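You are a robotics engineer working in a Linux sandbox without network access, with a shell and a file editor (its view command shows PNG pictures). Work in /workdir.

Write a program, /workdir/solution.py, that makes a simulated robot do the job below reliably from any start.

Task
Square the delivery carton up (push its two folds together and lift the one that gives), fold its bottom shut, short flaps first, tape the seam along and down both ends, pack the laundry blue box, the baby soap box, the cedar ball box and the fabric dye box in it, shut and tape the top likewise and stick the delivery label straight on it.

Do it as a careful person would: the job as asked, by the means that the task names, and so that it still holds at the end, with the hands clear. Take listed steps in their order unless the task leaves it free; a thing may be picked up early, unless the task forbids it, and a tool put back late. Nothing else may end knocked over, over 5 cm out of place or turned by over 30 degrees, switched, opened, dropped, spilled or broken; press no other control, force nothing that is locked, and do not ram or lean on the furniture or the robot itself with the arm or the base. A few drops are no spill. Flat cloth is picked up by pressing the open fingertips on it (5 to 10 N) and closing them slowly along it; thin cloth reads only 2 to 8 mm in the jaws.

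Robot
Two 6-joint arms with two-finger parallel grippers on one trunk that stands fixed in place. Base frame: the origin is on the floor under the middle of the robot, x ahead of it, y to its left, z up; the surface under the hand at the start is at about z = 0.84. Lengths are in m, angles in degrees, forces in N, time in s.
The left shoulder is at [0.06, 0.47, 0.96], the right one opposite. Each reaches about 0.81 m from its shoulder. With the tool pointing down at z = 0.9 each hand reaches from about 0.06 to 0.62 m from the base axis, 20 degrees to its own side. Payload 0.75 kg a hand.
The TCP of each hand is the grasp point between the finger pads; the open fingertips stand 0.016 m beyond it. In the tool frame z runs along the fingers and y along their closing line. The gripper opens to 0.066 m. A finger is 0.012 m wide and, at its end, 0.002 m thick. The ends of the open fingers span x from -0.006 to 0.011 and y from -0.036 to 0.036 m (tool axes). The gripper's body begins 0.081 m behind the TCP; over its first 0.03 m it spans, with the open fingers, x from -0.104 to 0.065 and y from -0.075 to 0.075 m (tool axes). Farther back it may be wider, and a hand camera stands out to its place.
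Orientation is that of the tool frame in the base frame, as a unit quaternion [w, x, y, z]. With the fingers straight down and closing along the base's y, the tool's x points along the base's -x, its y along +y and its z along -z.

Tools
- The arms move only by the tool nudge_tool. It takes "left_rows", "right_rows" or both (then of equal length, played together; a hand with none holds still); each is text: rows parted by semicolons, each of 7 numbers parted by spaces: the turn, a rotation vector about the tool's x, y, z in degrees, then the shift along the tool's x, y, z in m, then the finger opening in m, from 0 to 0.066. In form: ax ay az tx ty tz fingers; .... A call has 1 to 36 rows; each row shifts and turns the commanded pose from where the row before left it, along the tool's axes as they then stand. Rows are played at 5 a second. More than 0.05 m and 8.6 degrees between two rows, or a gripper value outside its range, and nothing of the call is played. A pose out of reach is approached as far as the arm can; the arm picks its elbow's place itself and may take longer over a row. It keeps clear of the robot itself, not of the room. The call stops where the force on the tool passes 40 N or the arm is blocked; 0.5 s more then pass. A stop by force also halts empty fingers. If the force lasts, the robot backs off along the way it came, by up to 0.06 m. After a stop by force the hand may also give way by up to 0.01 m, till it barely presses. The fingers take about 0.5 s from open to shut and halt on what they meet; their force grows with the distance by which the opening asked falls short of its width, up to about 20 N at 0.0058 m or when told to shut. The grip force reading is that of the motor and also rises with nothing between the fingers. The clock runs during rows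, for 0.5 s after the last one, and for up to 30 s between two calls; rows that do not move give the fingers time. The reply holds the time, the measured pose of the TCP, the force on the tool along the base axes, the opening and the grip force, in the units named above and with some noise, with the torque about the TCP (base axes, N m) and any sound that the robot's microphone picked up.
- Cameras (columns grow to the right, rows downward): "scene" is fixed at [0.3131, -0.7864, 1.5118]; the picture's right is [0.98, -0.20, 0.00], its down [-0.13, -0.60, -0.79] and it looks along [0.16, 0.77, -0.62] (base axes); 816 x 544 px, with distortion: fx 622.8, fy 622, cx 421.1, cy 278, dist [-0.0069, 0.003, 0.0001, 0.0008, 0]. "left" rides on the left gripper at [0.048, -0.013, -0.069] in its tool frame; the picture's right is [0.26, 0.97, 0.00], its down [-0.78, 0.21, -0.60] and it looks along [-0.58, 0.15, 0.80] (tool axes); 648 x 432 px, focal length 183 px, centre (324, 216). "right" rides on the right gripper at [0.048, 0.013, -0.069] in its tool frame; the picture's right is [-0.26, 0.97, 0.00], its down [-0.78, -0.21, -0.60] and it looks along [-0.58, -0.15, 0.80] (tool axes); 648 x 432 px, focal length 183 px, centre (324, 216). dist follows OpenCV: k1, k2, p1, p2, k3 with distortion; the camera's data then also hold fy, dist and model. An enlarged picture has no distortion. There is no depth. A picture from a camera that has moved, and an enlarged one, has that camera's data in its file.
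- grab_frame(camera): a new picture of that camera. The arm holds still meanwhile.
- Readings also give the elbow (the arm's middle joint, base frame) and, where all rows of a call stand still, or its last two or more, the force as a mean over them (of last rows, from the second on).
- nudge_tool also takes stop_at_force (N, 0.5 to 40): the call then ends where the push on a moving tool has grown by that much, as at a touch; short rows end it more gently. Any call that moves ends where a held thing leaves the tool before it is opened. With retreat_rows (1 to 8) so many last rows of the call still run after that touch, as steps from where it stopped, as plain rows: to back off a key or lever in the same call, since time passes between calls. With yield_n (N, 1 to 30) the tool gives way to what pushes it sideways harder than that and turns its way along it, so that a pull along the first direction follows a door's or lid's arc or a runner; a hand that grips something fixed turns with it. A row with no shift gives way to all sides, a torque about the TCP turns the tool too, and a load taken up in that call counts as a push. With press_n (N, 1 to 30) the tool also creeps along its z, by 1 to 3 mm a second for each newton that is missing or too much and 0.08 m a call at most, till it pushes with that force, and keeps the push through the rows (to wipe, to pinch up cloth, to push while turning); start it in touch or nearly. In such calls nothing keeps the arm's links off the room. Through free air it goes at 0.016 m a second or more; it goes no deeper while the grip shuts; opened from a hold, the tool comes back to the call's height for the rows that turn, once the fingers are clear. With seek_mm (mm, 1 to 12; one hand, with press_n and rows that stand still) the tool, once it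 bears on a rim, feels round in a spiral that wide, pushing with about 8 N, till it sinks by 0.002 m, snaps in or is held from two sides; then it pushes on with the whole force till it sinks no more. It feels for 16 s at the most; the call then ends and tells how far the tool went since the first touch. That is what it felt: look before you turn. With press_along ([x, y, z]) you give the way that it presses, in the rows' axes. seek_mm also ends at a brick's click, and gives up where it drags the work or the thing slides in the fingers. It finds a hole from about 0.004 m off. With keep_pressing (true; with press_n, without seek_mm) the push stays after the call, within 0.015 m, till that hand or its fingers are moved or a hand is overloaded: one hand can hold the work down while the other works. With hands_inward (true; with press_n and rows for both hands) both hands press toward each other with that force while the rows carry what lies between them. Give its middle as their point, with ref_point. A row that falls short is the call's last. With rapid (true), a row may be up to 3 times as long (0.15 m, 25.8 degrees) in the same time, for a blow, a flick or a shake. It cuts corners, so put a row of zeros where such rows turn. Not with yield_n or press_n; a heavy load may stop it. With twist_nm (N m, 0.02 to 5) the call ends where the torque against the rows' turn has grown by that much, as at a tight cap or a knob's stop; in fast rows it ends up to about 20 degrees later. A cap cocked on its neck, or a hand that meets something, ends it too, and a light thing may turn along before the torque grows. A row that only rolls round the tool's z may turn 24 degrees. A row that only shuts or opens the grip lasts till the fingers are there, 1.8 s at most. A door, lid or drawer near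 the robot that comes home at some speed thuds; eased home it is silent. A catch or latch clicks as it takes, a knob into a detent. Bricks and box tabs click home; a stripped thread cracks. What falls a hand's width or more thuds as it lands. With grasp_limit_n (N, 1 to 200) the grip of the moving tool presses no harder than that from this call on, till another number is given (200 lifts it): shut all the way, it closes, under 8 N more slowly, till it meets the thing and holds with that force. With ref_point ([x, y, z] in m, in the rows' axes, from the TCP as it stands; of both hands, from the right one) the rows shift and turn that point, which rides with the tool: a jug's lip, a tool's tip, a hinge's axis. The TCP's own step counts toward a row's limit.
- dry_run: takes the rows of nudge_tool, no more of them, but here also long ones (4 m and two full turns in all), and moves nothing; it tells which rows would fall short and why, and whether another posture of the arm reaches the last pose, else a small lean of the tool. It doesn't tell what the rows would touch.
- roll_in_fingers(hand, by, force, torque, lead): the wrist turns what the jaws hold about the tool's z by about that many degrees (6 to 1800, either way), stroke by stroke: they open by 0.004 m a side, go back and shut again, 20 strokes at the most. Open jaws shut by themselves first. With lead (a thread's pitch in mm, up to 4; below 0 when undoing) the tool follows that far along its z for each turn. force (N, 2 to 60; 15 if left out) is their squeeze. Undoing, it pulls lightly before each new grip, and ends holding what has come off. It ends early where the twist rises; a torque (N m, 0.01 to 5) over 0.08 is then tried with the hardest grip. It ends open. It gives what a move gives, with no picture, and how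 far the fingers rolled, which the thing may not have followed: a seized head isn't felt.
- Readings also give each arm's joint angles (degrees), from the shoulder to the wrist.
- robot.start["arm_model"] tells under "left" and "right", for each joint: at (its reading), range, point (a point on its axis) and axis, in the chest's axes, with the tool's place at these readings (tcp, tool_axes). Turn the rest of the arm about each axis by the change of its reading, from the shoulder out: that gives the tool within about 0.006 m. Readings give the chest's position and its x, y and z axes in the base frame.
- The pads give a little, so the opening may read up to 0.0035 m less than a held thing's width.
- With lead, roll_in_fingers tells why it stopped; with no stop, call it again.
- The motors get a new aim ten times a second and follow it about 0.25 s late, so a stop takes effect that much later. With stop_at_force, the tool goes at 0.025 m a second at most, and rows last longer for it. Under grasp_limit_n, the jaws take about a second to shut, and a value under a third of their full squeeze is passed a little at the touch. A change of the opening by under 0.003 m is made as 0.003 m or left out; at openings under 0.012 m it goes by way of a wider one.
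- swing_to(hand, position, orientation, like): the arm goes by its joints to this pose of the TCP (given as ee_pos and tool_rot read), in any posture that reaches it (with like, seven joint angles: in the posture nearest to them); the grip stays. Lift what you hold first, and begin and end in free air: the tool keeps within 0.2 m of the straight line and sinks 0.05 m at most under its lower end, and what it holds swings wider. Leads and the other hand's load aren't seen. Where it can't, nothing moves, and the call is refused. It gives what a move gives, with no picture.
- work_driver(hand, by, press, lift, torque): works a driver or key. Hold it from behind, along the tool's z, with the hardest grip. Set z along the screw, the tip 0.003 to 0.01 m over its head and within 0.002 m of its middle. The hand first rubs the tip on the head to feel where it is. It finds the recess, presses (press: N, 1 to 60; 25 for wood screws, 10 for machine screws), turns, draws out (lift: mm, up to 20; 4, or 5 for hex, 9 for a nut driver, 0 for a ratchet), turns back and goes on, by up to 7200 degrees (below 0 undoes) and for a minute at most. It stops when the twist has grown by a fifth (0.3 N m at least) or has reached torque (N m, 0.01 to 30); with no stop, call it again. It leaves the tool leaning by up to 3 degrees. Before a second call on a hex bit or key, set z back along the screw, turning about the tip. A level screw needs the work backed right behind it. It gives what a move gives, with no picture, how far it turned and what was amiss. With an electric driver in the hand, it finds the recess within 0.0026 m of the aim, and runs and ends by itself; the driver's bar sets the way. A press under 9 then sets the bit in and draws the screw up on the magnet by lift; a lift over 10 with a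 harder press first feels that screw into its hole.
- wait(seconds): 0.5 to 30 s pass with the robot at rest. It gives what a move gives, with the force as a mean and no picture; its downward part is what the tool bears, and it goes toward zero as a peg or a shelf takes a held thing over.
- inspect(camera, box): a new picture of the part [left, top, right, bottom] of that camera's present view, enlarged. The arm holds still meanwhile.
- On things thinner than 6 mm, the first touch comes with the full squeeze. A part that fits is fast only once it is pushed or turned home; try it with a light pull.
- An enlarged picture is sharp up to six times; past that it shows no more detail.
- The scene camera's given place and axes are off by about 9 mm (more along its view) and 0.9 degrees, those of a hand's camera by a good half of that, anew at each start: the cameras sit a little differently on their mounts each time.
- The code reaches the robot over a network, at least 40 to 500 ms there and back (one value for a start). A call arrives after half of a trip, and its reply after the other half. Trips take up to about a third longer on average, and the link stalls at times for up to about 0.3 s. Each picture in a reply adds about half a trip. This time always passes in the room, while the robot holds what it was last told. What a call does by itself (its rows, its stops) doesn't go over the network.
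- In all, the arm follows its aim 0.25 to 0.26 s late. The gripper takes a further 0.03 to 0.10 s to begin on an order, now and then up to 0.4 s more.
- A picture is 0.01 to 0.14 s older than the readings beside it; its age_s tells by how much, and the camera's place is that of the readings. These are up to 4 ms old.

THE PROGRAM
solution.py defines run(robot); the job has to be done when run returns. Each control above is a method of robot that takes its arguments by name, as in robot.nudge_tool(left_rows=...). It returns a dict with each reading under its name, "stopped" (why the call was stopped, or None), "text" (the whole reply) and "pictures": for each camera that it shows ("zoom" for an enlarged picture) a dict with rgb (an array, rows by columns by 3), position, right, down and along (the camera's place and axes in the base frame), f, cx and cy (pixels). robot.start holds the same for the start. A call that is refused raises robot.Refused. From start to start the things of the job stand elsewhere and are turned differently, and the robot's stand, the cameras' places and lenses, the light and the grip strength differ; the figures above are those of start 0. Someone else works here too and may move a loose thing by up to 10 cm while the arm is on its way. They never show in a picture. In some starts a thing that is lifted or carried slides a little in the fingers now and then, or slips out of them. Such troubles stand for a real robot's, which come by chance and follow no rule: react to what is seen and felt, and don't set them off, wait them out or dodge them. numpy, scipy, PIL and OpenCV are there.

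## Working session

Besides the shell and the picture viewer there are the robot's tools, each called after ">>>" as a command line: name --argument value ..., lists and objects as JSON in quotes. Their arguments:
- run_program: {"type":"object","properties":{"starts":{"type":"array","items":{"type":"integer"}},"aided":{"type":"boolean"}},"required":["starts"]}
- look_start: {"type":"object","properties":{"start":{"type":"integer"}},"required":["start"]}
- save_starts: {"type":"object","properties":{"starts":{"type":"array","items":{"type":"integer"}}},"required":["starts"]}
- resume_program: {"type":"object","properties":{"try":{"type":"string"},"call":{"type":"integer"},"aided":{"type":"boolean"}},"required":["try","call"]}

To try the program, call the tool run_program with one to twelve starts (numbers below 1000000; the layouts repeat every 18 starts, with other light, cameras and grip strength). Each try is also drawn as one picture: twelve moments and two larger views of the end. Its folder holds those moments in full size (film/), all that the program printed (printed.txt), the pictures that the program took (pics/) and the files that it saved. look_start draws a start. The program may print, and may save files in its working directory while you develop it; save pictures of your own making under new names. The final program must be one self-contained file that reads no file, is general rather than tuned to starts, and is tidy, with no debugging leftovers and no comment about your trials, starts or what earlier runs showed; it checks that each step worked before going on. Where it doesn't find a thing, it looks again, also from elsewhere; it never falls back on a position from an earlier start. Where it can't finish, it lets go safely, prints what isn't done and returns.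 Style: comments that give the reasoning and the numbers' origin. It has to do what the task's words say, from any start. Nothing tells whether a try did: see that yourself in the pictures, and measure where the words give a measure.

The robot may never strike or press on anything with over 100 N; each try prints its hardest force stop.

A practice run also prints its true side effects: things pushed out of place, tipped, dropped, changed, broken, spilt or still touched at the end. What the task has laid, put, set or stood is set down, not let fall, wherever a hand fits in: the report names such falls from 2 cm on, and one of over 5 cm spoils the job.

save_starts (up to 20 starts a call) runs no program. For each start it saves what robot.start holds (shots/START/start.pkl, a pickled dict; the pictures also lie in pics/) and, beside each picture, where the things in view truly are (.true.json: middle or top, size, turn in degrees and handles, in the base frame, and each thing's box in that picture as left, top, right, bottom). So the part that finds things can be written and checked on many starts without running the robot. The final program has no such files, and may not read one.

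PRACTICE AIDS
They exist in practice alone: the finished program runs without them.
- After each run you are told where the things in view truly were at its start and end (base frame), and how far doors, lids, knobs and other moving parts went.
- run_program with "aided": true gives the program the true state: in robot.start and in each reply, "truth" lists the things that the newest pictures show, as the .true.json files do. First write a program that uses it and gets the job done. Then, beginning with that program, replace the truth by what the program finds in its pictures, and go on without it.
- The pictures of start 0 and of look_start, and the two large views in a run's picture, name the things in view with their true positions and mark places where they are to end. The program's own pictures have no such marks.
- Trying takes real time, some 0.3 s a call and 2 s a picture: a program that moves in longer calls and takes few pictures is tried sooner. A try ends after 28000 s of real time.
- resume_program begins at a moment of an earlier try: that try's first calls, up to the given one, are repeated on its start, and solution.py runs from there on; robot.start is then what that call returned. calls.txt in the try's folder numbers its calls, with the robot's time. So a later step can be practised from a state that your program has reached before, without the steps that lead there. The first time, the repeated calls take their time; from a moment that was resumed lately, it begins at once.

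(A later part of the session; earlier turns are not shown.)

```bash
cd /workdir; cat src/d_ways.py src/z_job.py src/c_things.py
```

```text
from c_things import *
# ---------------------------------------------------------------- ways through the room


def gap_to(arm, q, blocks, held=()):
    """How near the arm, and the points it holds (tool axes), come to any of the blocks."""
    joints, tool = arm.frames(q)
    elbow, wrist = joints[2][0], joints[4][0]
    near = blocks[distances(np.array([tool.p, wrist, (elbow + wrist) / 2]), blocks).min(1) < (0.35 if len(held) else 0.2)]
    if not len(near):
        return 0.06
    hand = arm.points(tool) if not len(held) else np.concatenate([arm.points(tool), tool(held)])
    # The forearm and the wrist count as a chain of balls.
    chain = np.concatenate([np.linspace(elbow, wrist, 9), np.linspace(wrist, tool.ahead(-0.13).p, 3)])
    radius = np.r_[[0.05], [0.035] * 5, [0.05] * 4, 0.04, 0.035]
    return min(distances(hand, near).min(), (distances(chain, near) - radius).min(), 0.06)


def find_way(arm, start, end, blocks, held, clear):
    """Joint postures from start to end, such that the straight joint moves between them are free."""
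    ends = [(q, arm.forward(q), min(clear, gap_to(arm, q, blocks, held) - 0.003)) for q in (start, end)]
    farthest = max([REACH] + [arm.stretch(pose) + 0.002 for _, pose, _ in ends])
    reach = vec(0.6, 0.6, 0.45, 0.2, 0.22, 0.11) * math.pi / 180  # how far a degree of each joint moves the hand

    def free(a, b):
        count = 2 + int(np.abs(a - b) @ reach / 0.02)
        for k in sorted(range(1, count), key=lambda k: -(k & -k)):
            q = a + (b - a) * k / count
            need = min([clear] + [gap + 0.15 * (np.abs(q - at) @ reach) for at, _, gap in ends])
            if gap_to(arm, q, blocks, held) < need:
                return False
        # swing_to refuses a way that strays 0.2 m from the straight line or sinks 0.05 m under its ends.
        p, r = arm.forward(a).p, arm.forward(b).p
        between = [(k, arm.forward(a + (b - a) * k).p) for k in (0.25, 0.5, 0.75)]
        return all(norm(m - p - (r - p) * k) < 0.17 and m[2] > min(p[2], r[2]) - 0.035 for k, m in between)

    if free(start, end):
        return [end]
    # Postures drawn back and up from each end, then ever more scattered ones, are tried as stations.
    random = np.random.default_rng(round(clear * 1000))
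    trees = [[(start, [])], [(end, [])]]
    for attempt in range(400):
        side = attempt % 2
        root, path = trees[side][random.integers(len(trees[side])) if attempt > 12 else 0]
        pose = arm.forward(root)
        if attempt < 12:
            back, up = ((0.06, 0.06), (0, 0.1), (0.1, 0), (0.1, 0.15), (0, 0.22), (0.2, 0.2))[attempt // 2]
            q = arm.posture(pose.ahead(-back) + up * Z, root)
        else:
            q = arm.posture(pose + random.normal(0, 0.07, 3) + 0.05 * Z, root)
            if q is not None and attempt % 4 > 1:
                q = q + (trees[1 - side][0][0] - q) * vec(1, 0, 0, 1, 1, 1) * random.random(6)
        if (q is None or len(path) > 2 or arm.stretch(arm.forward(q)) > farthest
                or gap_to(arm, q, blocks, held) < clear or not free(root, q)):
            continue
        trees[side].append((q, path + [q]))
        for other, rest in sorted(trees[1 - side], key=lambda node: len(node[1]))[:8]:
            if free(q, other):
                first, second = (path + [q], rest) if side == 0 else (rest, path + [q])
                return first + second[::-1] + [end]
    return None


def travel(rig, arm, pose, blocks, like=None, held=()):
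    """Bring the hand to a pose in free air, round the blocks and the other arm."""
    other = rig.arms[arm is rig.left]
    blocks = np.concatenate([blocks, other.solid(other.q)])
    postures = arm.postures(pose, 2.0)
    if like is not None:
        postures = sorted(postures, key=lambda q: np.abs(q - like).sum())[:1]
    for clear, end in itertools.product((0.025, 0.015, 0.008), sorted(postures, key=lambda q: np.abs(q - arm.q).sum())):
        way = find_way(arm, arm.q, end, blocks, held, clear)
        if way:
            for q in way:
                rig.swing(arm, q)
            return
    raise Trouble(f'the {arm.name} hand has no free way to {pose.p.round(3)}')
from q_label import *
# ---------------------------------------------------------------- the job


class Job(Looking, Squaring, Closing, Taping, Turning, Packing, Labelling):
    def __init__(self, robot):
        self.robot, self.rig = robot, Rig(robot)
        self.left, self.right = self.rig.arms
        self.held = {'left': (), 'right': ()}
        self.carton = self.gun_home = None
        self.strips = 0  # how often the present seam has been taped
        self.gun = Thing('tape gun', ['red', 'tape'], (0.306, 0.125, 0.058), GUN_BLOCKS, GUN_SHAPE, HANDLE)
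        self.boxes = [Thing(name, [colour], size) for name, colour, size in GOODS]
        self.label, self.feeder = Thing('label', ['white'], LABEL), Thing('label feeder', ['dark'], FEEDER)
        self.boards = [Thing(name, ['grey'], (0.34, wide, BOARD), span((-0.17, 0.17), (-wide / 2, wide / 2), (-BOARD, 0))[None],
                             block((0, 0, 0), (0.34, wide, 0.0004))[None])
                       for name, wide in (('tape gun board', 0.16), ('goods board', 0.22))]
        # Till the table has been surveyed, the hands keep 0.1 m above it, and clear of its far side.
        self.room = np.array([PLATFORM, span((0.2, 1.1), (-0.9, 0.9), (0.7, TABLE + 0.1)), span((0.68, 1.1), (-0.9, 0.9), (0.7, 1.3))])

    def work_place(self, upright):
        """Where both hands reach the standing carton best, between the two boards (from a search over the moves)."""
        right, left = self.boards[0].blocks()[..., 1].max(), self.boards[1].blocks()[..., 1].min()
        if upright:
            x = self.table_edge + 0.065
            return Pose((x, min(max(-0.12 - 0.5 * (x - 0.335), right + 0.2), left - 0.145), TABLE + LID), rot_z(134))
        # On its open flaps it tips easily, so it goes as far onto the table as the left hand can follow.
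        x = max(0.375, min(self.table_edge + 0.095, 0.415), self.table_edge + 0.06)
        return Pose((x, min(max(-0.155, right + 0.155), left - 0.15), TABLE + HINGE[0] + FLAP), rot_z(np.interp(x, (0.39, 0.43), (121, 118))))

    def steps(self):
        """Per step: what it is, how it is done, how to tell that it is done, and whether the carton stands upright
        for it (None as long as it is too limp to be slid back to its place)."""
        def bent(least, *walls):
            return lambda: self.carton.flaps[TOP, list(walls)].min() > least

        def packing(box, end, side):
            return f'pack the {box.name}', lambda: self.pack(box, end, side), lambda: not box.pose, True

        return [
            ('square the carton up', self.square_up, lambda: not self.carton.lies, None),
            ('fold the short bottom flaps', self.fold_short_flaps, bent(55, LEFT, RIGHT), None),
            ('crease the short bottom flaps', self.crease_short_flaps, bent(CREASED, LEFT, RIGHT), None),
            ('fold the long bottom flaps', self.fold_long_flaps, bent(45, FAR, NEAR), False),
            ('tape the bottom', lambda: self.tape(self.boards[0].pose.p[1] - 0.16), self.is_taped, False),
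            ('turn the carton over', lambda: self.turn_over(self.work_place(True)), lambda: self.carton.flaps[BOTTOM].min() > 45, False),
            ('spread the long top flaps', self.spread_long_flaps, lambda: self.carton.flaps[TOP, [FAR, NEAR]].max() < -28, True),
            *map(packing, self.boxes, (1, -1, 1, -1), (-1, -1, 1, 1)),
            ('fold the short top flaps', self.fold_short_flaps, bent(55, LEFT, RIGHT), True),
            ('fold the long top flaps', self.fold_long_flaps_over_goods, bent(42, FAR, NEAR), True),
            ('tape the top', lambda: self.tape(self.gun_home.p[1]), self.is_taped, True),
            ('put the tape gun back', self.put_gun_back, self.is_gun_back, None),
            ('stick the label on', self.put_label, self.is_labelled, True),
        ]

    def square_up(self):
        if self.carton.shear < 60:
            self.open_tube()
        else:
            self.stand_tube(self.work_place(False))

    def achieve(self, goal, act, reached, upright):
        for _ in range(6):
            if upright is not None and not any(arm.load for arm in self.rig.arms):
                place = self.work_place(upright)
                off = place.inv() * self.carton.pose
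                if norm(off.p[:2]) > 0.015 or abs(heading(off.R[:, 0])) > 5:
                    self.attempt('slide the carton back', lambda: self.shift_carton(place))
            self.attempt(goal, act)
            if reached():
                return
            print(f'! {goal}: not yet')
        raise Trouble(f'six tries to {goal} failed')

    def attempt(self, goal, act):
        """Do something once, get clear if it goes wrong, and see what has become of the carton."""
        before = self.carton.copy()
        try:
            act()
        except (Trouble, self.robot.Refused) as trouble:
            print(f'! {goal}: {trouble}')
            self.troubled()
            self.recover()
        if not self.carton.lies:
            self.carton.come_to_rest()
        self.see_carton(before, *[lying(place_of(before), 2)] * bool(before.lies))

    def recover(self):
        """Draw the hands back, look for what has slipped out of them, and lay the gun down for a fresh grip."""
        for _ in range(3):
            try:
                fallen = [thing for thing in (self.gun, *self.boxes) if thing.holder and thing.holder.has_lost_load()]
                for thing in fallen:
                    self.let_go(thing)
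                for arm in (self.right, self.left):
                    self.draw_back(arm)
                for thing in fallen:
                    self.find_gun() if thing is self.gun else self.account_for(thing)
                if self.gun.holder:
                    self.show_gun()
                    self.lay_gun(self.gun.pose.p[1])
                return
            except (Trouble, self.robot.Refused) as trouble:
                print(f'! get clear: {trouble}')
                self.troubled()
        raise Trouble('the hands cannot get clear')

    def draw_back(self, arm):
        if not len(self.held[arm.name]):
            arm.load = None
            self.rig.move({arm: (arm.pose, max(arm.grip, 0.03))})
        up = 0.13 if self.gun.holder is arm else 0.06  # far enough for the tape to tear off
        for back in (0.05, 0.02, 0):
            way = [arm.pose.ahead(-back / 2) + 0.01 * Z, arm.pose.ahead(-back) + up * Z]
            if arm.courses([arm.pose] + way, 1.0):
                return self.rig.move({arm: way}, speed=0.08)

    def clear_away(self):
        """Put down what the hands still hold, and fold both arms up."""
        for box in self.boxes:
            if box.holder is self.left:
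                self.set_down(box, box.pose, OPEN)
            elif box.holder:
                self.stow(box, 0, 1)
        if self.gun_home and not self.is_gun_back():
            self.put_gun_back()
        for arm in self.rig.arms:
            self.rest(arm)

    def troubled(self):
        pass


def run(robot):
    job = Job(robot)
    steps = job.steps()
    try:
        job.survey()
        while steps:
            job.achieve(*steps[0])
            del steps[0]
    except (Trouble, robot.Refused) as trouble:
        print(f'Stopped, because {trouble}. Not done: {", ".join(step[0] for step in steps)}.')
    try:
        job.clear_away()
    except (Trouble, robot.Refused) as trouble:
        print(f'Not all is cleared away, because {trouble}.')
from b_arm import *
# ---------------------------------------------------------------- the things

TABLE = 0.84
CARD = 0.0035
LONG, WIDE, FLAP = 0.22, 0.15, 0.076  # the carton inside, and the length of its flaps
HINGE = (0.0505, 0.0467)  # the long and the short flaps' creases, from the middle of the walls
END, SIDE, LID = LONG / 2 + CARD, WIDE / 2 + CARD, HINGE[0] + CARD / 2  # half the shut carton's outside
BOTTOM, TOP = 0, 1
FAR, RIGHT, NEAR, LEFT = range(4)  # the walls, as the carton stands before the robot


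class Carton:
    """Four walls and eight flaps. Its axes: x along the seam, z from bottom to top, from the middle of the walls.

    Walls count round from the one that starts on the table. `shear` is 2 degrees flat and 90 square;
    a flap is at 0 in line with its wall and at 90 shut."""

    name, colours, holder = 'carton', ['card', 'tape'], None

    def __init__(self, pose, shear=2.0, flaps=None):
        self.pose, self.shear = pose, shear
        self.flaps = np.zeros((2, 4)) if flaps is None else np.array(flaps, float)

    def walls(self):
        """Per wall: the middle of its card, its direction, its outward normal and its length."""
        side = vec(-cosd(self.shear), sind(self.shear), 0) * WIDE
        corners = [LONG / 2 * X - side / 2, -LONG / 2 * X - side / 2, -LONG / 2 * X + side / 2, LONG / 2 * X + side / 2]
        for a, b in zip(corners, corners[1:] + corners[:1]):
            along = unit(b - a)
            out = vec(-along[1], along[0], 0)
            yield (a + b) / 2 + out * CARD / 2, along, out, norm(b - a)

    def blocks(self):
        """Per wall three blocks: the wall, its bottom flap and its top flap."""
        parts = []
        for i, (middle, along, out, length) in enumerate(self.walls()):
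            parts.append(block(middle, (length, CARD, 2 * HINGE[i % 2]), np.column_stack([along, out, Z])))
            for end, up in ((BOTTOM, -Z), (TOP, Z)):
                c, s = cosd(self.flaps[end, i]), sind(self.flaps[end, i])
                parts.append(block(middle + up * HINGE[i % 2] + (up * c - out * s) * FLAP / 2,
                                   (length - 2 * CARD, CARD, FLAP),
                                   np.column_stack([along, out * c + up * s, up * c - out * s])))
        return self.pose(np.array(parts))

    def flap(self, wall, angle):
        """The axes of an upper flap at that angle: along its crease, out to its edge, out of its outer face."""
        middle, along, out, _ = list(self.walls())[wall]
        c, s = cosd(angle), sind(angle)
        return self.pose * Pose(middle + Z * HINGE[wall % 2], np.column_stack([along, Z * c - out * s, out * c + Z * s]))

    def copy(self):
        return Carton(self.pose, self.shear, self.flaps)

    def come_to_rest(self):
        """Stand level on the table again, after a hand has tipped it."""
        self.pose = Pose(self.pose.p, rot_z(self.seam))
        self.pose += Z * (TABLE - self.blocks()[..., 2].min())

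    def touch(self, wall, angle, along, radius, R, opening, face=1):
        """The tool's pose with the fingers just touching an upper flap, on its outer (1) or inner (-1) face."""
        flap = self.flap(wall, angle)
        pose = tip(flap((along, radius, 0)), R)
        points = (flap.inv() * pose)(finger_points(opening, 5))
        over = (np.abs(points[:, 0]) < (LONG, WIDE)[wall % 2] / 2 - CARD) & (np.abs(points[:, 1] - FLAP / 2) < FLAP / 2)
        return pose + flap.R[:, 2] * face * (CARD / 2 - (points[over, 2] * face).min())

    @property
    def lies(self):
        return abs(self.pose.R[2, 2]) < 0.5

    @property
    def seam(self):
        return heading(self.pose.R[:, 0])


LYING = np.column_stack([Y, Z, X])  # the lying carton's axes in those of its place


def lying(place, shear):
    """The carton lying on its long wall. `place` is the middle of that wall's underside; its x points to the top."""
    return Carton(place * Pose((0, -cosd(shear) * WIDE / 2, CARD + sind(shear) * WIDE / 2), LYING), shear)


def place_of(carton):
    return carton.pose * lying(Pose(), carton.shear).pose.inv()


# The tape gun's axes: x from the handle to the nose, y toward the roll, from the middle of its outline.
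ROLLER, ROLLER_RADIUS = vec(0.141, -0.0495, 0), 0.0125
ROLL, ROLL_RADIUS = vec(0.035, 0.0085, 0), 0.054
HANDLE = vec(-0.072, -0.0165, 0)  # where it is held
GUN_BLOCKS = np.array([span((-0.153, -0.02), (-0.028, -0.005), (-0.015, 0.015)),
                       span((-0.019, 0.089), (-0.046, 0.063), (-0.03, 0.03)),
                       span((0.089, 0.154), (-0.062, -0.01), (-0.03, 0.03))])
# What shows red or orange of it: the handle, and the roll as a prism of 20 sides.
GUN_SHAPE = np.array([span((-0.153, -0.029), (-0.0275, -0.0055), (-0.015, 0.015))]
                     + [block(ROLL, (1.99 * ROLL_RADIUS, 0.315 * ROLL_RADIUS, 0.048), rot_z(a)) for a in range(0, 180, 18)])
BOARD = 0.011  # the boards' thickness
LABEL = vec(0.114, 0.076, 0.0004)
FEEDER = vec(0.118, 0.12, 0.075)
GOODS = (('laundry blue box', 'blue', (0.07, 0.042, 0.036)), ('baby soap box', 'pink', (0.08, 0.046, 0.034)),
         ('cedar ball box', 'green', (0.074, 0.044, 0.038)), ('fabric dye box', 'purple', (0.066, 0.04, 0.032)))


class Thing:
    """A rigid thing: a cuboid of that size with x along its length, unless its parts are given."""

    def __init__(self, name, colours, size, parts=None, shape=None, handle=0 * X):
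        self.name, self.colours, self.size, self.handle = name, colours, vec(*size), handle
        self.parts = block((0, 0, 0), size)[None] if parts is None else parts
        self.shape = self.parts if shape is None else shape  # the parts that have its colours
        self.pose = self.holder = self.in_hand = self.pinch = None

    def blocks(self):
        return (self.holder.pose * self.in_hand if self.holder else self.pose)(self.parts)
```

```bash
cd /workdir; cat src/n_tape.py
```

```text
from m_close import *
# ---------------------------------------------------------------- taping

TAIL = LID - 0.052  # the roller goes this far down the end walls; the tape then reaches 60 mm down
GUN_DEPTH = 0.053  # how far below the handle's axis the TCP is, when the handle lies at the fingers' roots


def gun_at(roller, seam, lean):
    """The gun with its roller at a point, for taping toward the heading `seam`; at lean 0 its handle is upright."""
    ahead = rot_z(seam) @ X
    x, y = -cosd(lean) * Z - sind(lean) * ahead, sind(lean) * Z - cosd(lean) * ahead
    R = np.column_stack([x, y, np.cross(x, y)])
    return Pose(roller - R @ ROLLER, R)


def twisted(gun, force, give):
    """The gun turned about the grip by `give` degrees per N m of its own weight and of a force on its roller."""
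    grip, axis = gun(HANDLE), gun.R[:, 2]
    torque = np.cross(gun(ROLLER) - grip, force) + np.cross(gun((0.02, 0, 0)) - grip, -1.7 * Z)
    return gun.turned(give * axis * (axis @ torque), grip)


class Taping:
    """Takes the tape gun, tapes the seam that faces up, and lays the gun down."""

    def over_handle(self, gun, along, depth):
        """The right tool over the handle of the lying gun, its TCP that far below the handle's axis."""
        return Pose(gun((along, HANDLE[1], -depth)), aim(heading(gun.R[:, 0]), 90))

    def reach_for_gun(self, along, depth, above, opening):
        """Bring the right hand over the lying gun's handle, and see from there that it has not been moved."""
        for _ in range(4):
            self.travel(self.right, self.over_handle(self.gun.pose, along, depth) + above * Z, opening, vec(0, 0, 90, 0, 90, 0))
            if self.stays(self.gun, self.right, 0.006):
                return self.over_handle(self.gun.pose, along, depth)
            self.see(self.gun, self.right, 0.3, 75)
        raise Trouble('the tape gun does not stay where it was seen')

    def slide_gun(self, goal):
        """Take the lying gun's handle between the fingertips and slide it over its board."""
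        rig, right = self.rig, self.right
        start, end = self.reach_for_gun(-0.052, 0.004, 0.08, OPEN), self.over_handle(goal, -0.052, 0.004)
        rig.move({right: start + 0.035 * Z}, speed=0.08)
        rig.settle(right)
        rig.move({right: start}, speed=0.06)
        rig.settle(right)
        rig.move({right: 0.0}, hold=2)
        rig.move({right: end}, speed=0.06)
        rig.move({right: [0.05, end + 0.07 * Z]})
        self.gun.pose = goal
        self.see(self.gun, right, 0.3, 75)

    def overhanging(self, y):
        """The gun at that y, lying with the place where it is held 27 mm out over the table's edge."""
        point = vec(self.table_edge - y * sind(self.table_slant) - 0.027 - HANDLE[0], y, 0)
        return Pose(point + Z * (self.support(point + ROLL) + self.gun.size[2] / 2))

    def take_gun(self):
        """Between the fingertips the gun would swing down. So its handle is drawn out over the table's edge and
        taken at the fingers' roots, where it lies against the hand."""
        rig, right, gun = self.rig, self.right, self.gun
        self.see(gun, right, 0.3, 75)
        for _ in range(3):
            goal = self.overhanging(gun.pose.p[1])
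            if abs(gun.pose(HANDLE)[0] - goal(HANDLE)[0]) < 0.008 and abs(heading(gun.pose.R[:, 0])) < 12:
                break
            self.slide_gun(goal)
        deep = self.reach_for_gun(HANDLE[0], GUN_DEPTH, 0.125, OPEN)
        rig.move({right: (deep + 0.03 * Z, 0.05)}, speed=0.08)
        rig.settle(right)
        rig.move({right: deep}, speed=0.04)
        rig.settle(right, tries=1)
        rig.move({right: 0.0}, hold=3)
        if not 0.007 < right.opening < 0.017:
            raise Trouble("the gun's handle is not between the fingers' roots")
        self.carry(right, gun, 0.2, -GUN_DEPTH)
        rig.move({right: deep + 0.12 * Z}, speed=0.06)
        self.show_gun()
        self.check_gun()

    def show_gun(self):
        """The gun can slide and swing in the plane of the jaws, which the left camera sees from the side."""
        self.travel(self.right, Pose(self.carton.pose.p * (0, 1, 0) + (0.27, -0.13, 1.1), aim(0, 90)))
        self.watch(self.left, (self.right.pose * self.gun.in_hand).p, 0.26, -15, 10)
        self.see_held(self.gun, self.shots('left', 'scene'))

    def find_gun(self):
        """Look for the gun under the place where it left the hand."""
        gun = self.gun
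        gun.pose = Pose(vec(*gun.pose.p[:2], self.support(gun.pose(ROLL)) + gun.size[2] / 2), rot_z(heading(gun.pose.R[:, 0])))
        self.see(gun, self.right, 0.3, 75)

    def check_gun(self):
        """The fingers toe in, so the jaws are forced open as the handle slides toward their tips."""
        if self.right.opening > self.right.load[2] + 0.002 or abs(self.gun.in_hand.R[2, 0]) > sind(9):
            raise Trouble('the gun has slid in the jaws')

    def gun_has_shifted(self):
        """Over the carton the cameras see the gun to about 5 mm only, so just a larger change is believed."""
        before = self.gun.in_hand
        self.see_held(self.gun, self.track_carton())
        if norm(self.gun.in_hand(ROLLER) - before(ROLLER)) < 0.009:
            self.gun.in_hand = before
        return self.gun.in_hand is not before

    def lay_gun(self, y):
        self.set_down(self.gun, self.overhanging(y), 0.05, vec(0, 0, 90, 0, 90, 0))

    def put_gun_back(self):
        if abs(self.gun.pose.p[1] - self.gun_home.p[1]) > 0.06:  # it cannot be slid up onto its board
            self.take_gun()
            self.lay_gun(self.gun_home.p[1])
        self.slide_gun(self.gun_home)

    def is_gun_back(self):
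        return np.abs(self.gun.blocks() - self.gun_home(self.gun.parts)).max() < 0.025

    def hold_lid(self, along):
        """The left fingers come down astride the seam and hold both long flaps shut."""
        carton, rig, left = self.carton, self.rig, self.left

        def at(angle, dip):
            point = carton.flap(NEAR, angle)((along, 0.056, CARD / 2))
            _, half, z = carton.pose.inv()(point)
            pose = tip(carton.pose((along, 0, z + 0.004)), aim(carton.seam - 180, dip))
            return left.pressing(pose, -Z * np.interp(angle, (52, 90), (0, 19))), min(OPEN, max(2 * half - 0.004, 0.03))

        dip = next((dip for dip in range(50, 30, -4) if left.stretch(at(45, dip)[0] + 0.025 * Z) < REACH), 30)
        self.travel(left, at(45, dip)[0] + 0.025 * Z, OPEN)
        self.carton_stays()
        rig.settle(left)
        rig.move({left: [at(angle, dip) for angle in sweep(50, 90)]}, speed=0.06, hold=1)
        if carton.pose.inv()(left.pose.ahead(TIP).p)[2] > LID + 0.014:
            raise Trouble('the long flaps do not shut')
        carton.flaps[TOP] = 90

    def roller(self, x, z, facing, lean, force):
        """The right tool's pose with the roller pressing on the carton at (x, z) of its seam's plane.

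        `facing` is the surface's direction: -90 the right wall, 0 the lid, 90 the left wall. The gun twists about
        the grip by 8 degrees per N m, wrist and pads together, and the arm gives by 1 mm for 0.8 N."""
        carton = self.carton
        normal = carton.pose.R @ vec(sind(facing), 0, cosd(facing))
        gun = gun_at(carton.pose((x, 0, z)) + normal * ROLLER_RADIUS, carton.seam, lean)
        pose = twisted(gun, normal * force, -8) * self.gun.in_hand.inv() - normal * force / 800
        # Over the lid the wrist is bent backward. Where it would be nearly straight, its last joint would run into
        # its stop, so there the gun is skewed by a few degrees.
        skewed = [pose.turned(-skew * Z, gun(ROLLER)) for skew in (range(15) if facing == 0 else ())]
        return next((at for at in skewed if any(q[4] < 0 and q[3] > 20 and q[5] < 155 for q in self.right.postures(at))), pose)

    def over_the_top(self, start, end):
        """Postures from one call of `roller` to another, across the place where the wrist is straight.

        Keeping the gun upright there would spin the forearm into its stop. So the forearm and the wrist go evenly
        from the one value to the other, and the gun may lean sideways meanwhile; its roller stays where it should be."""
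        right, ahead = self.right, self.carton.pose.R[:, 0]
        first, last = (next((q for q in right.postures(self.roller(*station)) if q[4] * side > 0), None)
                       for station, side in ((start, 1), (end, -1)))
        if first is None or last is None:
            raise Trouble('the gun cannot be brought round the first edge')
        point, postures = self.gun.in_hand(ROLLER), []
        for share in np.linspace(0, 1, 14):
            wanted, q = self.roller(*(vec(*start) + share * (vec(*end) - start))), first + share * (last - first)

            def miss(change):
                pose = right.forward(q + np.insert(change, 3, (0, 0)))
                spin = turn_of(pose.R @ wanted.R.T)
                clear = unit(Z - ahead) * 0.025 * math.radians(norm(spin))  # a roller that leans dips one rim
                return [*(pose(point) - wanted(point) - clear) * 1000, spin @ np.cross(Z, ahead)]

            postures.append(q + np.insert(least_squares(miss, np.zeros(4)).x, 3, (0, 0)))
        return postures

    def roll(self, *stations, speed=0.05, tries=4):
        """Move the roller through stations, steering it by the joints' readings.

        The force readings are all friction. How hard the roller presses shows in how far the soft arm is held
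        back; at the first station it goes deeper till that is right, and it keeps correcting from there."""
        right, carton = self.right, self.carton
        for index, station in enumerate(stations):
            x, z, facing, _, force = station
            normal = carton.pose.R @ vec(sind(facing), 0, cosd(facing))
            for _ in range(tries if index == 0 else 1):
                self.rig.move({right: self.roller(*station) + self.steer}, speed=speed)
                is_at, sent_to = ((pose * self.gun.in_hand)(ROLLER) for pose in (right.pose, right.goal))
                miss = (carton.pose((x, 0, z)) + normal * ROLLER_RADIUS
                        - twisted(right.pose * self.gun.in_hand, normal * force, 3)(ROLLER))
                if norm(is_at - sent_to) > 0.028:
                    raise Trouble('the roller is caught')
                if force:
                    sunk = miss @ normal
                    lever = np.cross(is_at - right.pose.p, normal) @ right.pose.R[:, 2]
                    lacking = force * (1 / 800 + math.radians(4.9) * lever ** 2) - (is_at - sent_to) @ normal
                    # Deeper than this the roller has missed the surface, or is pushing the carton away.
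                    miss = miss - normal * (sunk + (lacking if sunk < (0.014 if facing else 0.008) else 0))
                self.steer = np.clip(self.steer + 0.7 * miss, -0.02, 0.02)
                if norm(miss) < 0.003:
                    break

    def roll_wall(self, stations):
        """The tape rips off its roll for about every 20 mm that sticks. If that is not heard, the roller goes over
        the wall again, and a little harder."""
        before = self.rig.rips
        for more in (0, 1.5):
            for index, (*station, force) in enumerate(stations):
                self.roll((*station, force + more), speed=0.035, tries=2 if index else 6)
            if self.rig.rips > before + 1:
                break

    def tape(self, aside):
        """One strip up the right wall, along the seam and down the left wall; then the gun is laid down at y = aside."""
        self.take_gun()
        self.hold_lid(0.072)
        self.tape_first_wall()
        self.tape_lid()
        self.tape_last_wall()
        self.strips += 1
        self.lay_gun(aside)

    def is_taped(self):
        if self.carton.flaps[TOP, [FAR, NEAR]].min() < 84:
            return False
        if min(self.see_tape()) < 0.9:
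            if self.strips < 3:
                return False
            print('! Even after three strips, the tape does not show everywhere.')
        self.strips = 0
        return True

    def tape_first_wall(self):
        rig, right = self.rig, self.right
        self.steer = np.zeros(3)
        self.travel(right, self.roller(-END - 0.05, LID + 0.01, -90, -48, 0), like=vec(0, 0, 90, 90, 60, 110))
        self.check_gun()
        self.gun_has_shifted()
        self.roll((-END - 0.01, TAIL, -90, -55, 0))
        self.roll_wall([(-END, z, -90, -55, 6.5) for z in (TAIL, LID - 0.03, LID - 0.011)])
        start, end = (-END - 0.002, LID, -70, -35, 0), (-END + 0.006, LID + 0.005, 0, 30, 0)
        rig.move({right: self.roller(*start)}, speed=0.06)
        self.track_carton()
        rig.follow({right: self.over_the_top(start, end)})
        self.steer = np.zeros(3)
        self.roll(end)

    def tape_lid(self):
        carton, rig, left = self.carton, self.rig, self.left
        self.roll(*[(x, LID, 0, lean, 5) for x, lean in ((-END + 0.008, 30), (-0.07, 21), (-0.03, 12))], tries=2)
        # The tape holds the flaps now. The left hand makes way and holds the carton beside the tape,
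        # because the tape's pull would tip it over.
        beside = self.beside_seam()
        rig.move({left: [left.pose + carton.pose.R @ vec(0.02, 0, 0.012), (beside + 0.02 * Z, 0.0)]}, speed=0.08)
        rig.settle(left)
        rig.move({left: [beside, left.pressing(beside, -14 * Z)]}, speed=0.05)
        self.track_carton()
        self.roll(*[(x, LID, 0, lean, 5) for x, lean in ((0.015, 18), (0.06, 24), (END - 0.013, 30))], tries=1)
        self.steer = np.zeros(3)
        self.track_carton()

    def beside_seam(self):
        return tip(self.carton.pose((0.09, -0.064, LID + 0.005)), aim(self.carton.seam - 222, 21))

    def tape_last_wall(self):
        """Pressed end on, the gun tends to swing aside between the jaws till its roll lies against the hand.
        If it has done so, the wall is taped again with the gun as it then sits."""
        carton, rig, left, right = self.carton, self.rig, self.left, self.right
        self.roll((END, LID + 0.005, 15, 50, 0), (END + 0.004, LID + 0.003, 55, 75, 0), tries=1)
        for _ in range(3):
            # Set on any higher, the roller would climb back onto the edge.
            self.roll((END + 0.006, LID - 0.02, 90, 85, 0))
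            self.roll_wall([(END, z, 90, 85, 5.5) for z in (LID - 0.022, LID - 0.013, LID - 0.032, TAIL)])
            self.roll((END + 0.008, TAIL, 90, 85, 0), tries=1)
            if not self.gun_has_shifted():
                break
        # The blade cuts the tape once the gun is about 0.1 m from where it last stuck.
        off = self.roller(END, TAIL, 90, 85, 0)
        rig.move({right: [off + carton.pose.R @ vec(0.025, 0.025, 0.02), off + carton.pose.R @ vec(0.025, 0.07, 0.135)]}, speed=0.08)
        beside = self.beside_seam()
        rig.move({left: [beside + 0.015 * Z, beside + carton.pose.R @ vec(0.05, -0.01, 0.04)]})

    def see_tape(self):
        """The shares of the right wall's tail, the seam and the left wall's tail that show browner than the card beside."""
        carton, shares = self.carton, []
        views = self.shots('left', 'right', 'scene') + [self.watch(self.right, carton.pose((-END, 0, LID - 0.03)), 0.24, 55, 30)]
        self.log('tape', views, carton, carton, None)
        for side in (-1, 0, 1):
            spots = ([(side * END, LID - drop) for drop in np.arange(0.008, 0.055, 0.002)] if side
                     else [(x, LID) for x in np.arange(0.008 - END, END - 0.007, 0.004)])
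            points = carton.pose([[(x, y * sign, z) for y in (0.008, 0.012, 0.016, 0.036, 0.044, 0.052) for sign in (-1, 1)] for x, z in spots])
            normal = carton.pose.R @ (side * X if side else Z)
            contrast = np.full(len(spots), -np.inf)
            for view in views:
                if unit(view.pose.p - points[0, 0]) @ normal > 0.3:
                    tint = np.log(view.sample(view.pixels(points)) + 4) @ vec(1, -0.5, -0.5)
                    seen = view.sees(points.reshape(-1, 3)).reshape(tint.shape).all(1)
                    contrast[seen] = np.maximum(contrast, np.median(tint[:, :6], 1) - np.median(tint[:, 6:], 1))[seen]
            contrast = contrast[np.isfinite(contrast)]
            print('tape', side, np.round(contrast * 100)[::2 if side else 4].astype(int))
            # Tape is 0.11 browner in deep shade and 0.6 in the light; bare card differs by 0.03.
            shares.append((contrast > 0.06).mean() if len(contrast) else 1)
        return shares
```

```bash
cd /workdir; cat src/h_look.py
```

```text
from f_calibrate import *
# ---------------------------------------------------------------- looking

PLATFORM = span((-0.3, 0.2), (-0.7, 0.7), (0.7, 0.833))  # what the arms stand on
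WORK_AREA = vec(0.47, -0.1, TABLE)  # the middle of what both hands reach; the search for the carton starts here
CAMERA = vec(0.048, 0, -0.069)  # where a hand's camera rides, but for 13 mm to the side
IN_JAWS = vec(8, 1.5, 8, 1.5, 8, 1.5)  # how a held thing may sit off, in tool axes: the jaws fix it along their line
HELD_DOWN = vec(8, 8, 3, 2, 2, 2)  # how the carton may slide and tip under the hands
LYING_STILL = vec(15, 15, 0.5, 0.1, 0.1, 8)  # how far a thing on the table may be from its guess: mm and degrees


class Looking:
    def blocks(self, without=None):
        """Everything that stands in the room, as far as it is known."""
        return np.concatenate([self.room, self.things(without)])

    def things(self, without=None, carried=False):
        known = [thing for thing in (self.carton, self.gun, self.label, self.feeder, *self.boards, *self.boxes)
                 if thing and thing.pose and thing is not without and (carried or not thing.holder)]
        return np.concatenate([np.zeros((0, 8, 3))] + [thing.blocks() for thing in known])

    def travel(self, arm, pose, grip=None, like=None):
        if grip is not None and grip != arm.grip:
            self.rig.move({arm: float(grip)})
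        for tries_left in (2, 1, 0):
            try:
                return travel(self.rig, arm, pose, self.blocks(), like, self.held[arm.name])
            except Stopped:
                if not tries_left:
                    raise

    def rest(self, arm):
        """Fold the arm up at its own side, out of the other one's way and of the scene camera's view."""
        q = vec(15 * arm.side, -25, 110, 0, 70, 0)
        self.travel(arm, arm.forward(q), None if arm.load else OPEN, q)

    def shot(self, camera):
        return View(self.rig.take(self.robot.grab_frame(camera=camera))['pictures'][camera], self.rig, camera)

    def watch(self, arm, point, distance, swerve=0, dip=45):
        """Take a picture of a point from about that far, from the arm's own side or `swerve` degrees round."""
        other = self.rig.arms[arm is self.left]
        blocks = np.concatenate([self.blocks(), other.solid(other.q)])
        toward = heading(point - arm.shoulder) + swerve
        for more, steeper, round_ in itertools.product((0, 0.05, 0.1, 0.18), (0, -12, 12, -24), (0, -20, 20)):
            # The free part of the picture is centred 14 degrees off the fingers' direction.
            eye = Pose(point, aim(toward + round_, dip + steeper)).ahead(-distance - more)
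            pose = eye * Pose(R=rot_y(14)) * Pose(-CAMERA)
            q = arm.posture(pose, vec(0, 0, 90, 0, 0, 0))
            if (q is not None and arm.stretch(pose) < REACH and abs(q[4]) > 10
                    and gap_to(arm, q, blocks, self.held[arm.name]) > 0.035):
                if norm(pose.p - arm.pose.p) > 0.015 or np.abs(q - arm.q).max() > 6 or arm.grip < OPEN:
                    self.travel(arm, pose, None if arm.load else OPEN, q)
                break
        return self.shot(arm.name)

    def find_flat_carton(self):
        """Find the flat carton, and calibrate the arms and the cameras on it."""
        rig = self.rig
        for swerve in (0, 25, -25):
            views = [self.watch(arm, WORK_AREA, 0.42, swerve * arm.side, 50) for arm in rig.arms] + [self.shot('scene')]
            start = vec(WORK_AREA[0], WORK_AREA[1] + WIDE / 2, 0)
            found = sweep_for(views, flat_blocks(start), ['tan'], 0.24, range(-24, 25, 8), step=0.012)[0] * on_table(start)
            place = vec(*found.p[:2], heading(found.R[:, 0]))
            self.carton = lying(found, 2)
            views = []
            for arm, other in (rig.arms, rig.arms[::-1]):
                self.rest(other)
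                if arm is self.left:
                    self.rest(arm)
                    views.append(self.shot('scene'))
                for q in calibration_postures(arm, self.carton.pose.p, self.blocks()):
                    self.travel(arm, arm.forward(q), like=q)
                    views.append(self.shot(arm.name))
            place, agreement = calibrate(rig, views, place)
            rig.take({})
            for arm in rig.arms:
                arm.q_goal, arm.goal = arm.q, arm.pose
            self.carton = lying(on_table(place), 2)
            print('calibrated', place, np.round(agreement, 2))
            if min(np.sort(agreement[1:10])[2], np.sort(agreement[10:])[2]) > 0.75:
                return views
        raise Trouble('the flat carton was not found')

    def fit_thing(self, thing, views, guess, spread=LYING_STILL, frame=Pose(), **options):
        """The pose near a guess, both in the axes of `frame`, that agrees best with the views, and how well it does."""
        def pose(values):
            return nudged(values, guess.p) * guess

        values, _, agreement = fit(views, lambda values: (frame * pose(values))(thing.shape), np.zeros(6), spread,
                                   thing.colours, self.things(thing, True), step=min(0.008, thing.size[1] / 10), **options)
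        return pose(values), agreement

    def support(self, point):
        """The height of the table, or of the board, under a point."""
        over = [board for board in self.boards if board.pose
                and (np.abs(board.pose.inv()(point)[:2]) < board.size[:2] / 2).all()]
        return TABLE + BOARD * bool(over)

    def search(self, thing, views, guess, reach, turns, enough=0.6):
        """Look for a thing on the table up to `reach` from a guess. Notes where it is, and tells how well it agrees, or 0."""
        pose, agreement = self.fit_thing(thing, views, guess)
        if agreement < enough + 0.2:
            for motion in sweep_for(views, guess(thing.shape), thing.colours, reach, turns, self.things(thing, True),
                                    min(0.008, thing.size[1] / 8))[:5]:
                pose, agreement = max((pose, agreement), self.fit_thing(thing, views, motion * guess), key=lambda pair: pair[1])
                if agreement > enough + 0.25:
                    break
        self.seen(thing, views, pose, agreement)
        if agreement > enough:
            thing.pose = pose
        return agreement * (agreement > enough)

    def survey(self):
        """Find everything on the table."""
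        views = self.find_flat_carton()
        flat = self.carton.blocks()
        (near, right, _), (far, left, _) = flat.min((0, 1)), flat.max((0, 1))
        over_table = [view for view in views if view.pose.p[0] > near]
        (self.table_edge, self.table_slant), _, agreement = fit(
            over_table, lambda values: Pose((values[0], 0, TABLE), rot_z(values[1]))(span((0, 1), (-1.5, 1.5), (-0.001, 0))[None]),
            vec(near - 0.04, 0), vec(0.05, 1), ['white'], flat, (70, 25, 8, 4), step=0.02)
        print('edge', self.table_edge, agreement)
        corners = (self.table_edge, right - 0.35), (far + 0.1, left + 0.35)
        for swerve in (0, 30, -30):
            roll = spot(views, ['tape'], *corners, TABLE + 0.05, 0.1)
            goods = np.mean([spot(views, box.colours, *corners, TABLE + 0.035, 0.04) for box in self.boxes], 0)
            close = [self.watch(self.right, roll - 0.07 * X, 0.3, swerve + more, dip) for more, dip in ((0, 75), (45, 60))]
            self.rest(self.right)
            close += [self.watch(self.left, goods + 0.02 * X, 0.3, swerve + more, dip) for more, dip in ((30, 55), (-15, 70))]
            views += close
            found = [self.gun.pose or self.search(self.gun, close[:2], Pose(vec(*(roll - ROLL)[:2], TABLE + BOARD + 0.029)), 0.04, range(-40, 41, 10))]
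            for box in self.boxes:
                guess = Pose(spot(close[2:], box.colours, *corners, TABLE + BOARD + box.size[2] / 2, 0.04))
                found.append(box.pose or self.search(box, close[2:] + views[:1], guess, 0.02, range(0, 180, 15)))
            guess = Pose(spot(views, ['dark'], goods[:2] - (0, 0.15), goods[:2] + (0.3, 0.15), TABLE + BOARD + FEEDER[2] / 2, 0.1))
            found.append(self.feeder.pose or self.search(self.feeder, close[2:] + views[:1], guess, 0.05, range(-20, 21, 10), 0.35))
            top = (self.feeder.pose or guess) * Pose((-0.025, 0, FEEDER[2] / 2))
            found.append(self.label.pose or self.search(self.label, close[2:] + views[:1], top, 0.04, range(-10, 11, 5), 0.5))
            for board, middle, pair in zip(self.boards, (roll - ROLL, goods + 0.09 * X), (close[:2], close[2:])):
                found.append(board.pose or self.search(board, pair + views[:1], Pose(vec(*middle[:2], TABLE + BOARD)), 0.06, range(-20, 21, 5), 0.4))
            if all(found):
                break
        else:
            raise Trouble('not all the things of the job were found')
        # The instruction sheet leans away behind the carton; the hands keep out of that wedge.
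        self.room = np.array([PLATFORM, on_table((self.table_edge, 0, self.table_slant))(span((0, 0.8), (-0.9, 0.9), (-0.14, 0))),
                              Pose((far + 0.09, (left + right) / 2, TABLE), rot_y(30))(span((0, 0.2), (-0.25, 0.2), (0, 0.35)))])
        self.gun_home = self.gun.pose

    def see(self, thing, arm, distance=0.24, dip=65):
        """Find a thing that lies on the table anew; someone may have moved it by 0.1 m. Looks from three sides."""
        views = []
        for swerve in (0, 35, -35):
            views.append(self.watch(arm, thing.pose(thing.shape).mean((0, 1)), distance + abs(swerve) / 400, swerve, dip))
            if self.search(thing, views, thing.pose, 0.12 if swerve else 0.02, range(-45, 46, 15)):
                return
        raise Trouble(f'the {thing.name} was not found')

    def stays(self, thing, arm, within=0.004):
        """From where the hand is now, just before it takes a thing: is that still where it was seen?"""
        before = thing.pose
        return self.search(thing, [self.shot(arm.name)], before, 0.01, (0,), 0.5) and np.abs(
            thing.pose(thing.shape) - before(thing.shape)).max() < within

    def shots(self, *cameras):
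        return [self.shot(camera) for camera in cameras]

    def see_held(self, thing, views):
        """Measure how a thing sits in the jaws. It may have slid down between them, or swung about their line."""
        hand = thing.holder.pose
        spread = IN_JAWS * (1 if thing is self.gun else vec(1, 1, 1, 3, 1, 3))  # a box is held at the fingertips only
        down = unit((hand.R.T @ -Z) * (1, 0, 1))
        pose, agreement = thing.in_hand, 0
        for slide, swing in itertools.product((0, 0.015, 0.03), (0, 18, -18, 36, -36, 54, -54)):
            guess = (thing.in_hand + down * slide).turned(swing * Y, thing.pinch)
            found, score = self.fit_thing(thing, views, guess, spread, hand)
            if score > agreement + 0.05:
                pose, agreement = found, score
            if agreement > 0.7:
                break
        self.seen(thing, views, hand * pose, agreement)
        if agreement > 0.5:
            thing.in_hand = pose
            self.held[thing.holder.name] = pose(edge_points(thing.parts, 0.03))
        return agreement > 0.5

    def fit_carton(self, views, guess, spread=LYING_STILL):
        taped = guess.flaps[BOTTOM].max() > 45
        place = place_of(guess) if guess.lies else guess.pose

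        def model(values):
            pose = nudged(values[:6], place.p) * place
            return lying(pose, values[6]) if guess.lies else Carton(pose, values[6], [guess.flaps[BOTTOM], values[7:]])

        prior = np.r_[np.zeros(6), guess.shear, guess.flaps[TOP]]
        spread = np.r_[spread, 0.3 if taped or guess.shear < 5 else 8, [10] * 4]
        values, _, agreement = fit(views, lambda values: model(values).blocks(), prior, spread, guess.colours,
                                   self.things(self.carton, True), (20, 10, 5, 3))
        return model(values), agreement

    def find_carton(self, views, guesses, enough):
        """The carton that agrees best with the views, from guesses of which the likeliest comes first.

        If none agrees well enough where it is guessed, each is also tried up to 0.12 m and 30 degrees from there."""
        carton, agreement = guesses[0], 0
        for moved in (False, True):
            for guess in guesses if agreement < enough else ():
                motions = sweep_for(views, guess.blocks(), guess.colours, 0.12, range(-30, 31, 10))[:2] if moved else [Pose()]
                for motion in motions:
                    found, score = self.fit_carton(views, Carton(motion * guess.pose, guess.shear, guess.flaps))
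                    if score > agreement + 0.04:
                        carton, agreement = found, score
        self.seen_carton(views, carton, agreement)
        return carton, agreement

    def see_carton(self, *others):
        """Draw both hands back, and find the carton's place and its folds from them. `others` is how else it may be."""
        views = []
        for swerve in (0, 25, -25):
            middle = self.carton.blocks().mean((0, 1))
            views += [self.watch(arm, middle, 0.36, swerve, 45) for arm in self.rig.arms if not arm.load]
            views += [] if swerve else [self.shot('scene')]
            carton, agreement = self.find_carton(views, [self.carton, *others], 0.72)
            if agreement > 0.6:
                self.carton = carton
                return
        raise Trouble('the carton was not found as it should be')

    def carton_stays(self):
        """From where the hands are now, just before they touch the carton: is it still where it was seen?"""
        carton, agreement = self.find_carton(self.shots('left', 'right', 'scene'), [self.carton], 0.55)
        # From so near, with the hands in the way, a corner may seem up to 10 mm off.
        if agreement > 0.55 and np.abs(carton.blocks()[::3] - self.carton.blocks()[::3]).max() > 0.015:
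            self.carton = carton
            raise Trouble('the carton has been moved')

    def track_carton(self):
        """While the left hand holds the carton's lid down: follow how it has slid or tipped. Returns the views."""
        views = self.shots('left', 'scene')
        carton, agreement = self.fit_carton(views, self.carton, HELD_DOWN)
        self.seen_carton(views, carton, agreement)
        if agreement < 0.4:
            raise Trouble('the carton is no longer under the left hand')
        if agreement > 0.6:
            self.carton.pose = carton.pose
        return views

    def carry(self, arm, thing, mass, pinch=TIP):
        """Note that the hand now holds the thing, at that z of the tool. The jaws have squared and centred it."""
        seat = arm.pose.inv() * thing.pose
        seat = seat.turned(np.degrees(np.cross(seat.R[:, 1], Y)) * np.sign(seat.R[1, 1]), pinch * Z)
        thing.holder, thing.in_hand, thing.pinch = arm, seat - Y * seat(thing.handle)[1], pinch * Z
        arm.load = (mass, thing.in_hand.p, arm.opening)
        self.held[arm.name] = thing.in_hand(edge_points(thing.parts, 0.03))

    def let_go(self, thing):
        arm = thing.holder
        thing.pose, thing.holder = arm.pose * thing.in_hand, None
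        arm.load, self.held[arm.name] = None, ()

    def set_down(self, thing, place, opening, like=None):
        """Lay a held thing on the table, as it has been seen to sit in the jaws."""
        rig, arm = self.rig, thing.holder
        low = place * thing.in_hand.inv()
        self.travel(arm, low + 0.09 * Z, like=like)
        rig.move({arm: low + 0.025 * Z}, speed=0.08)
        rig.settle(arm)
        rig.move({arm: low}, speed=0.03)
        self.let_go(thing)
        thing.pose = place
        rig.move({arm: [opening, low + 0.11 * Z]}, speed=0.08)

    def seen_carton(self, views, carton, agreement):
        pass

    def seen(self, thing, views, pose, agreement):
        pass
```

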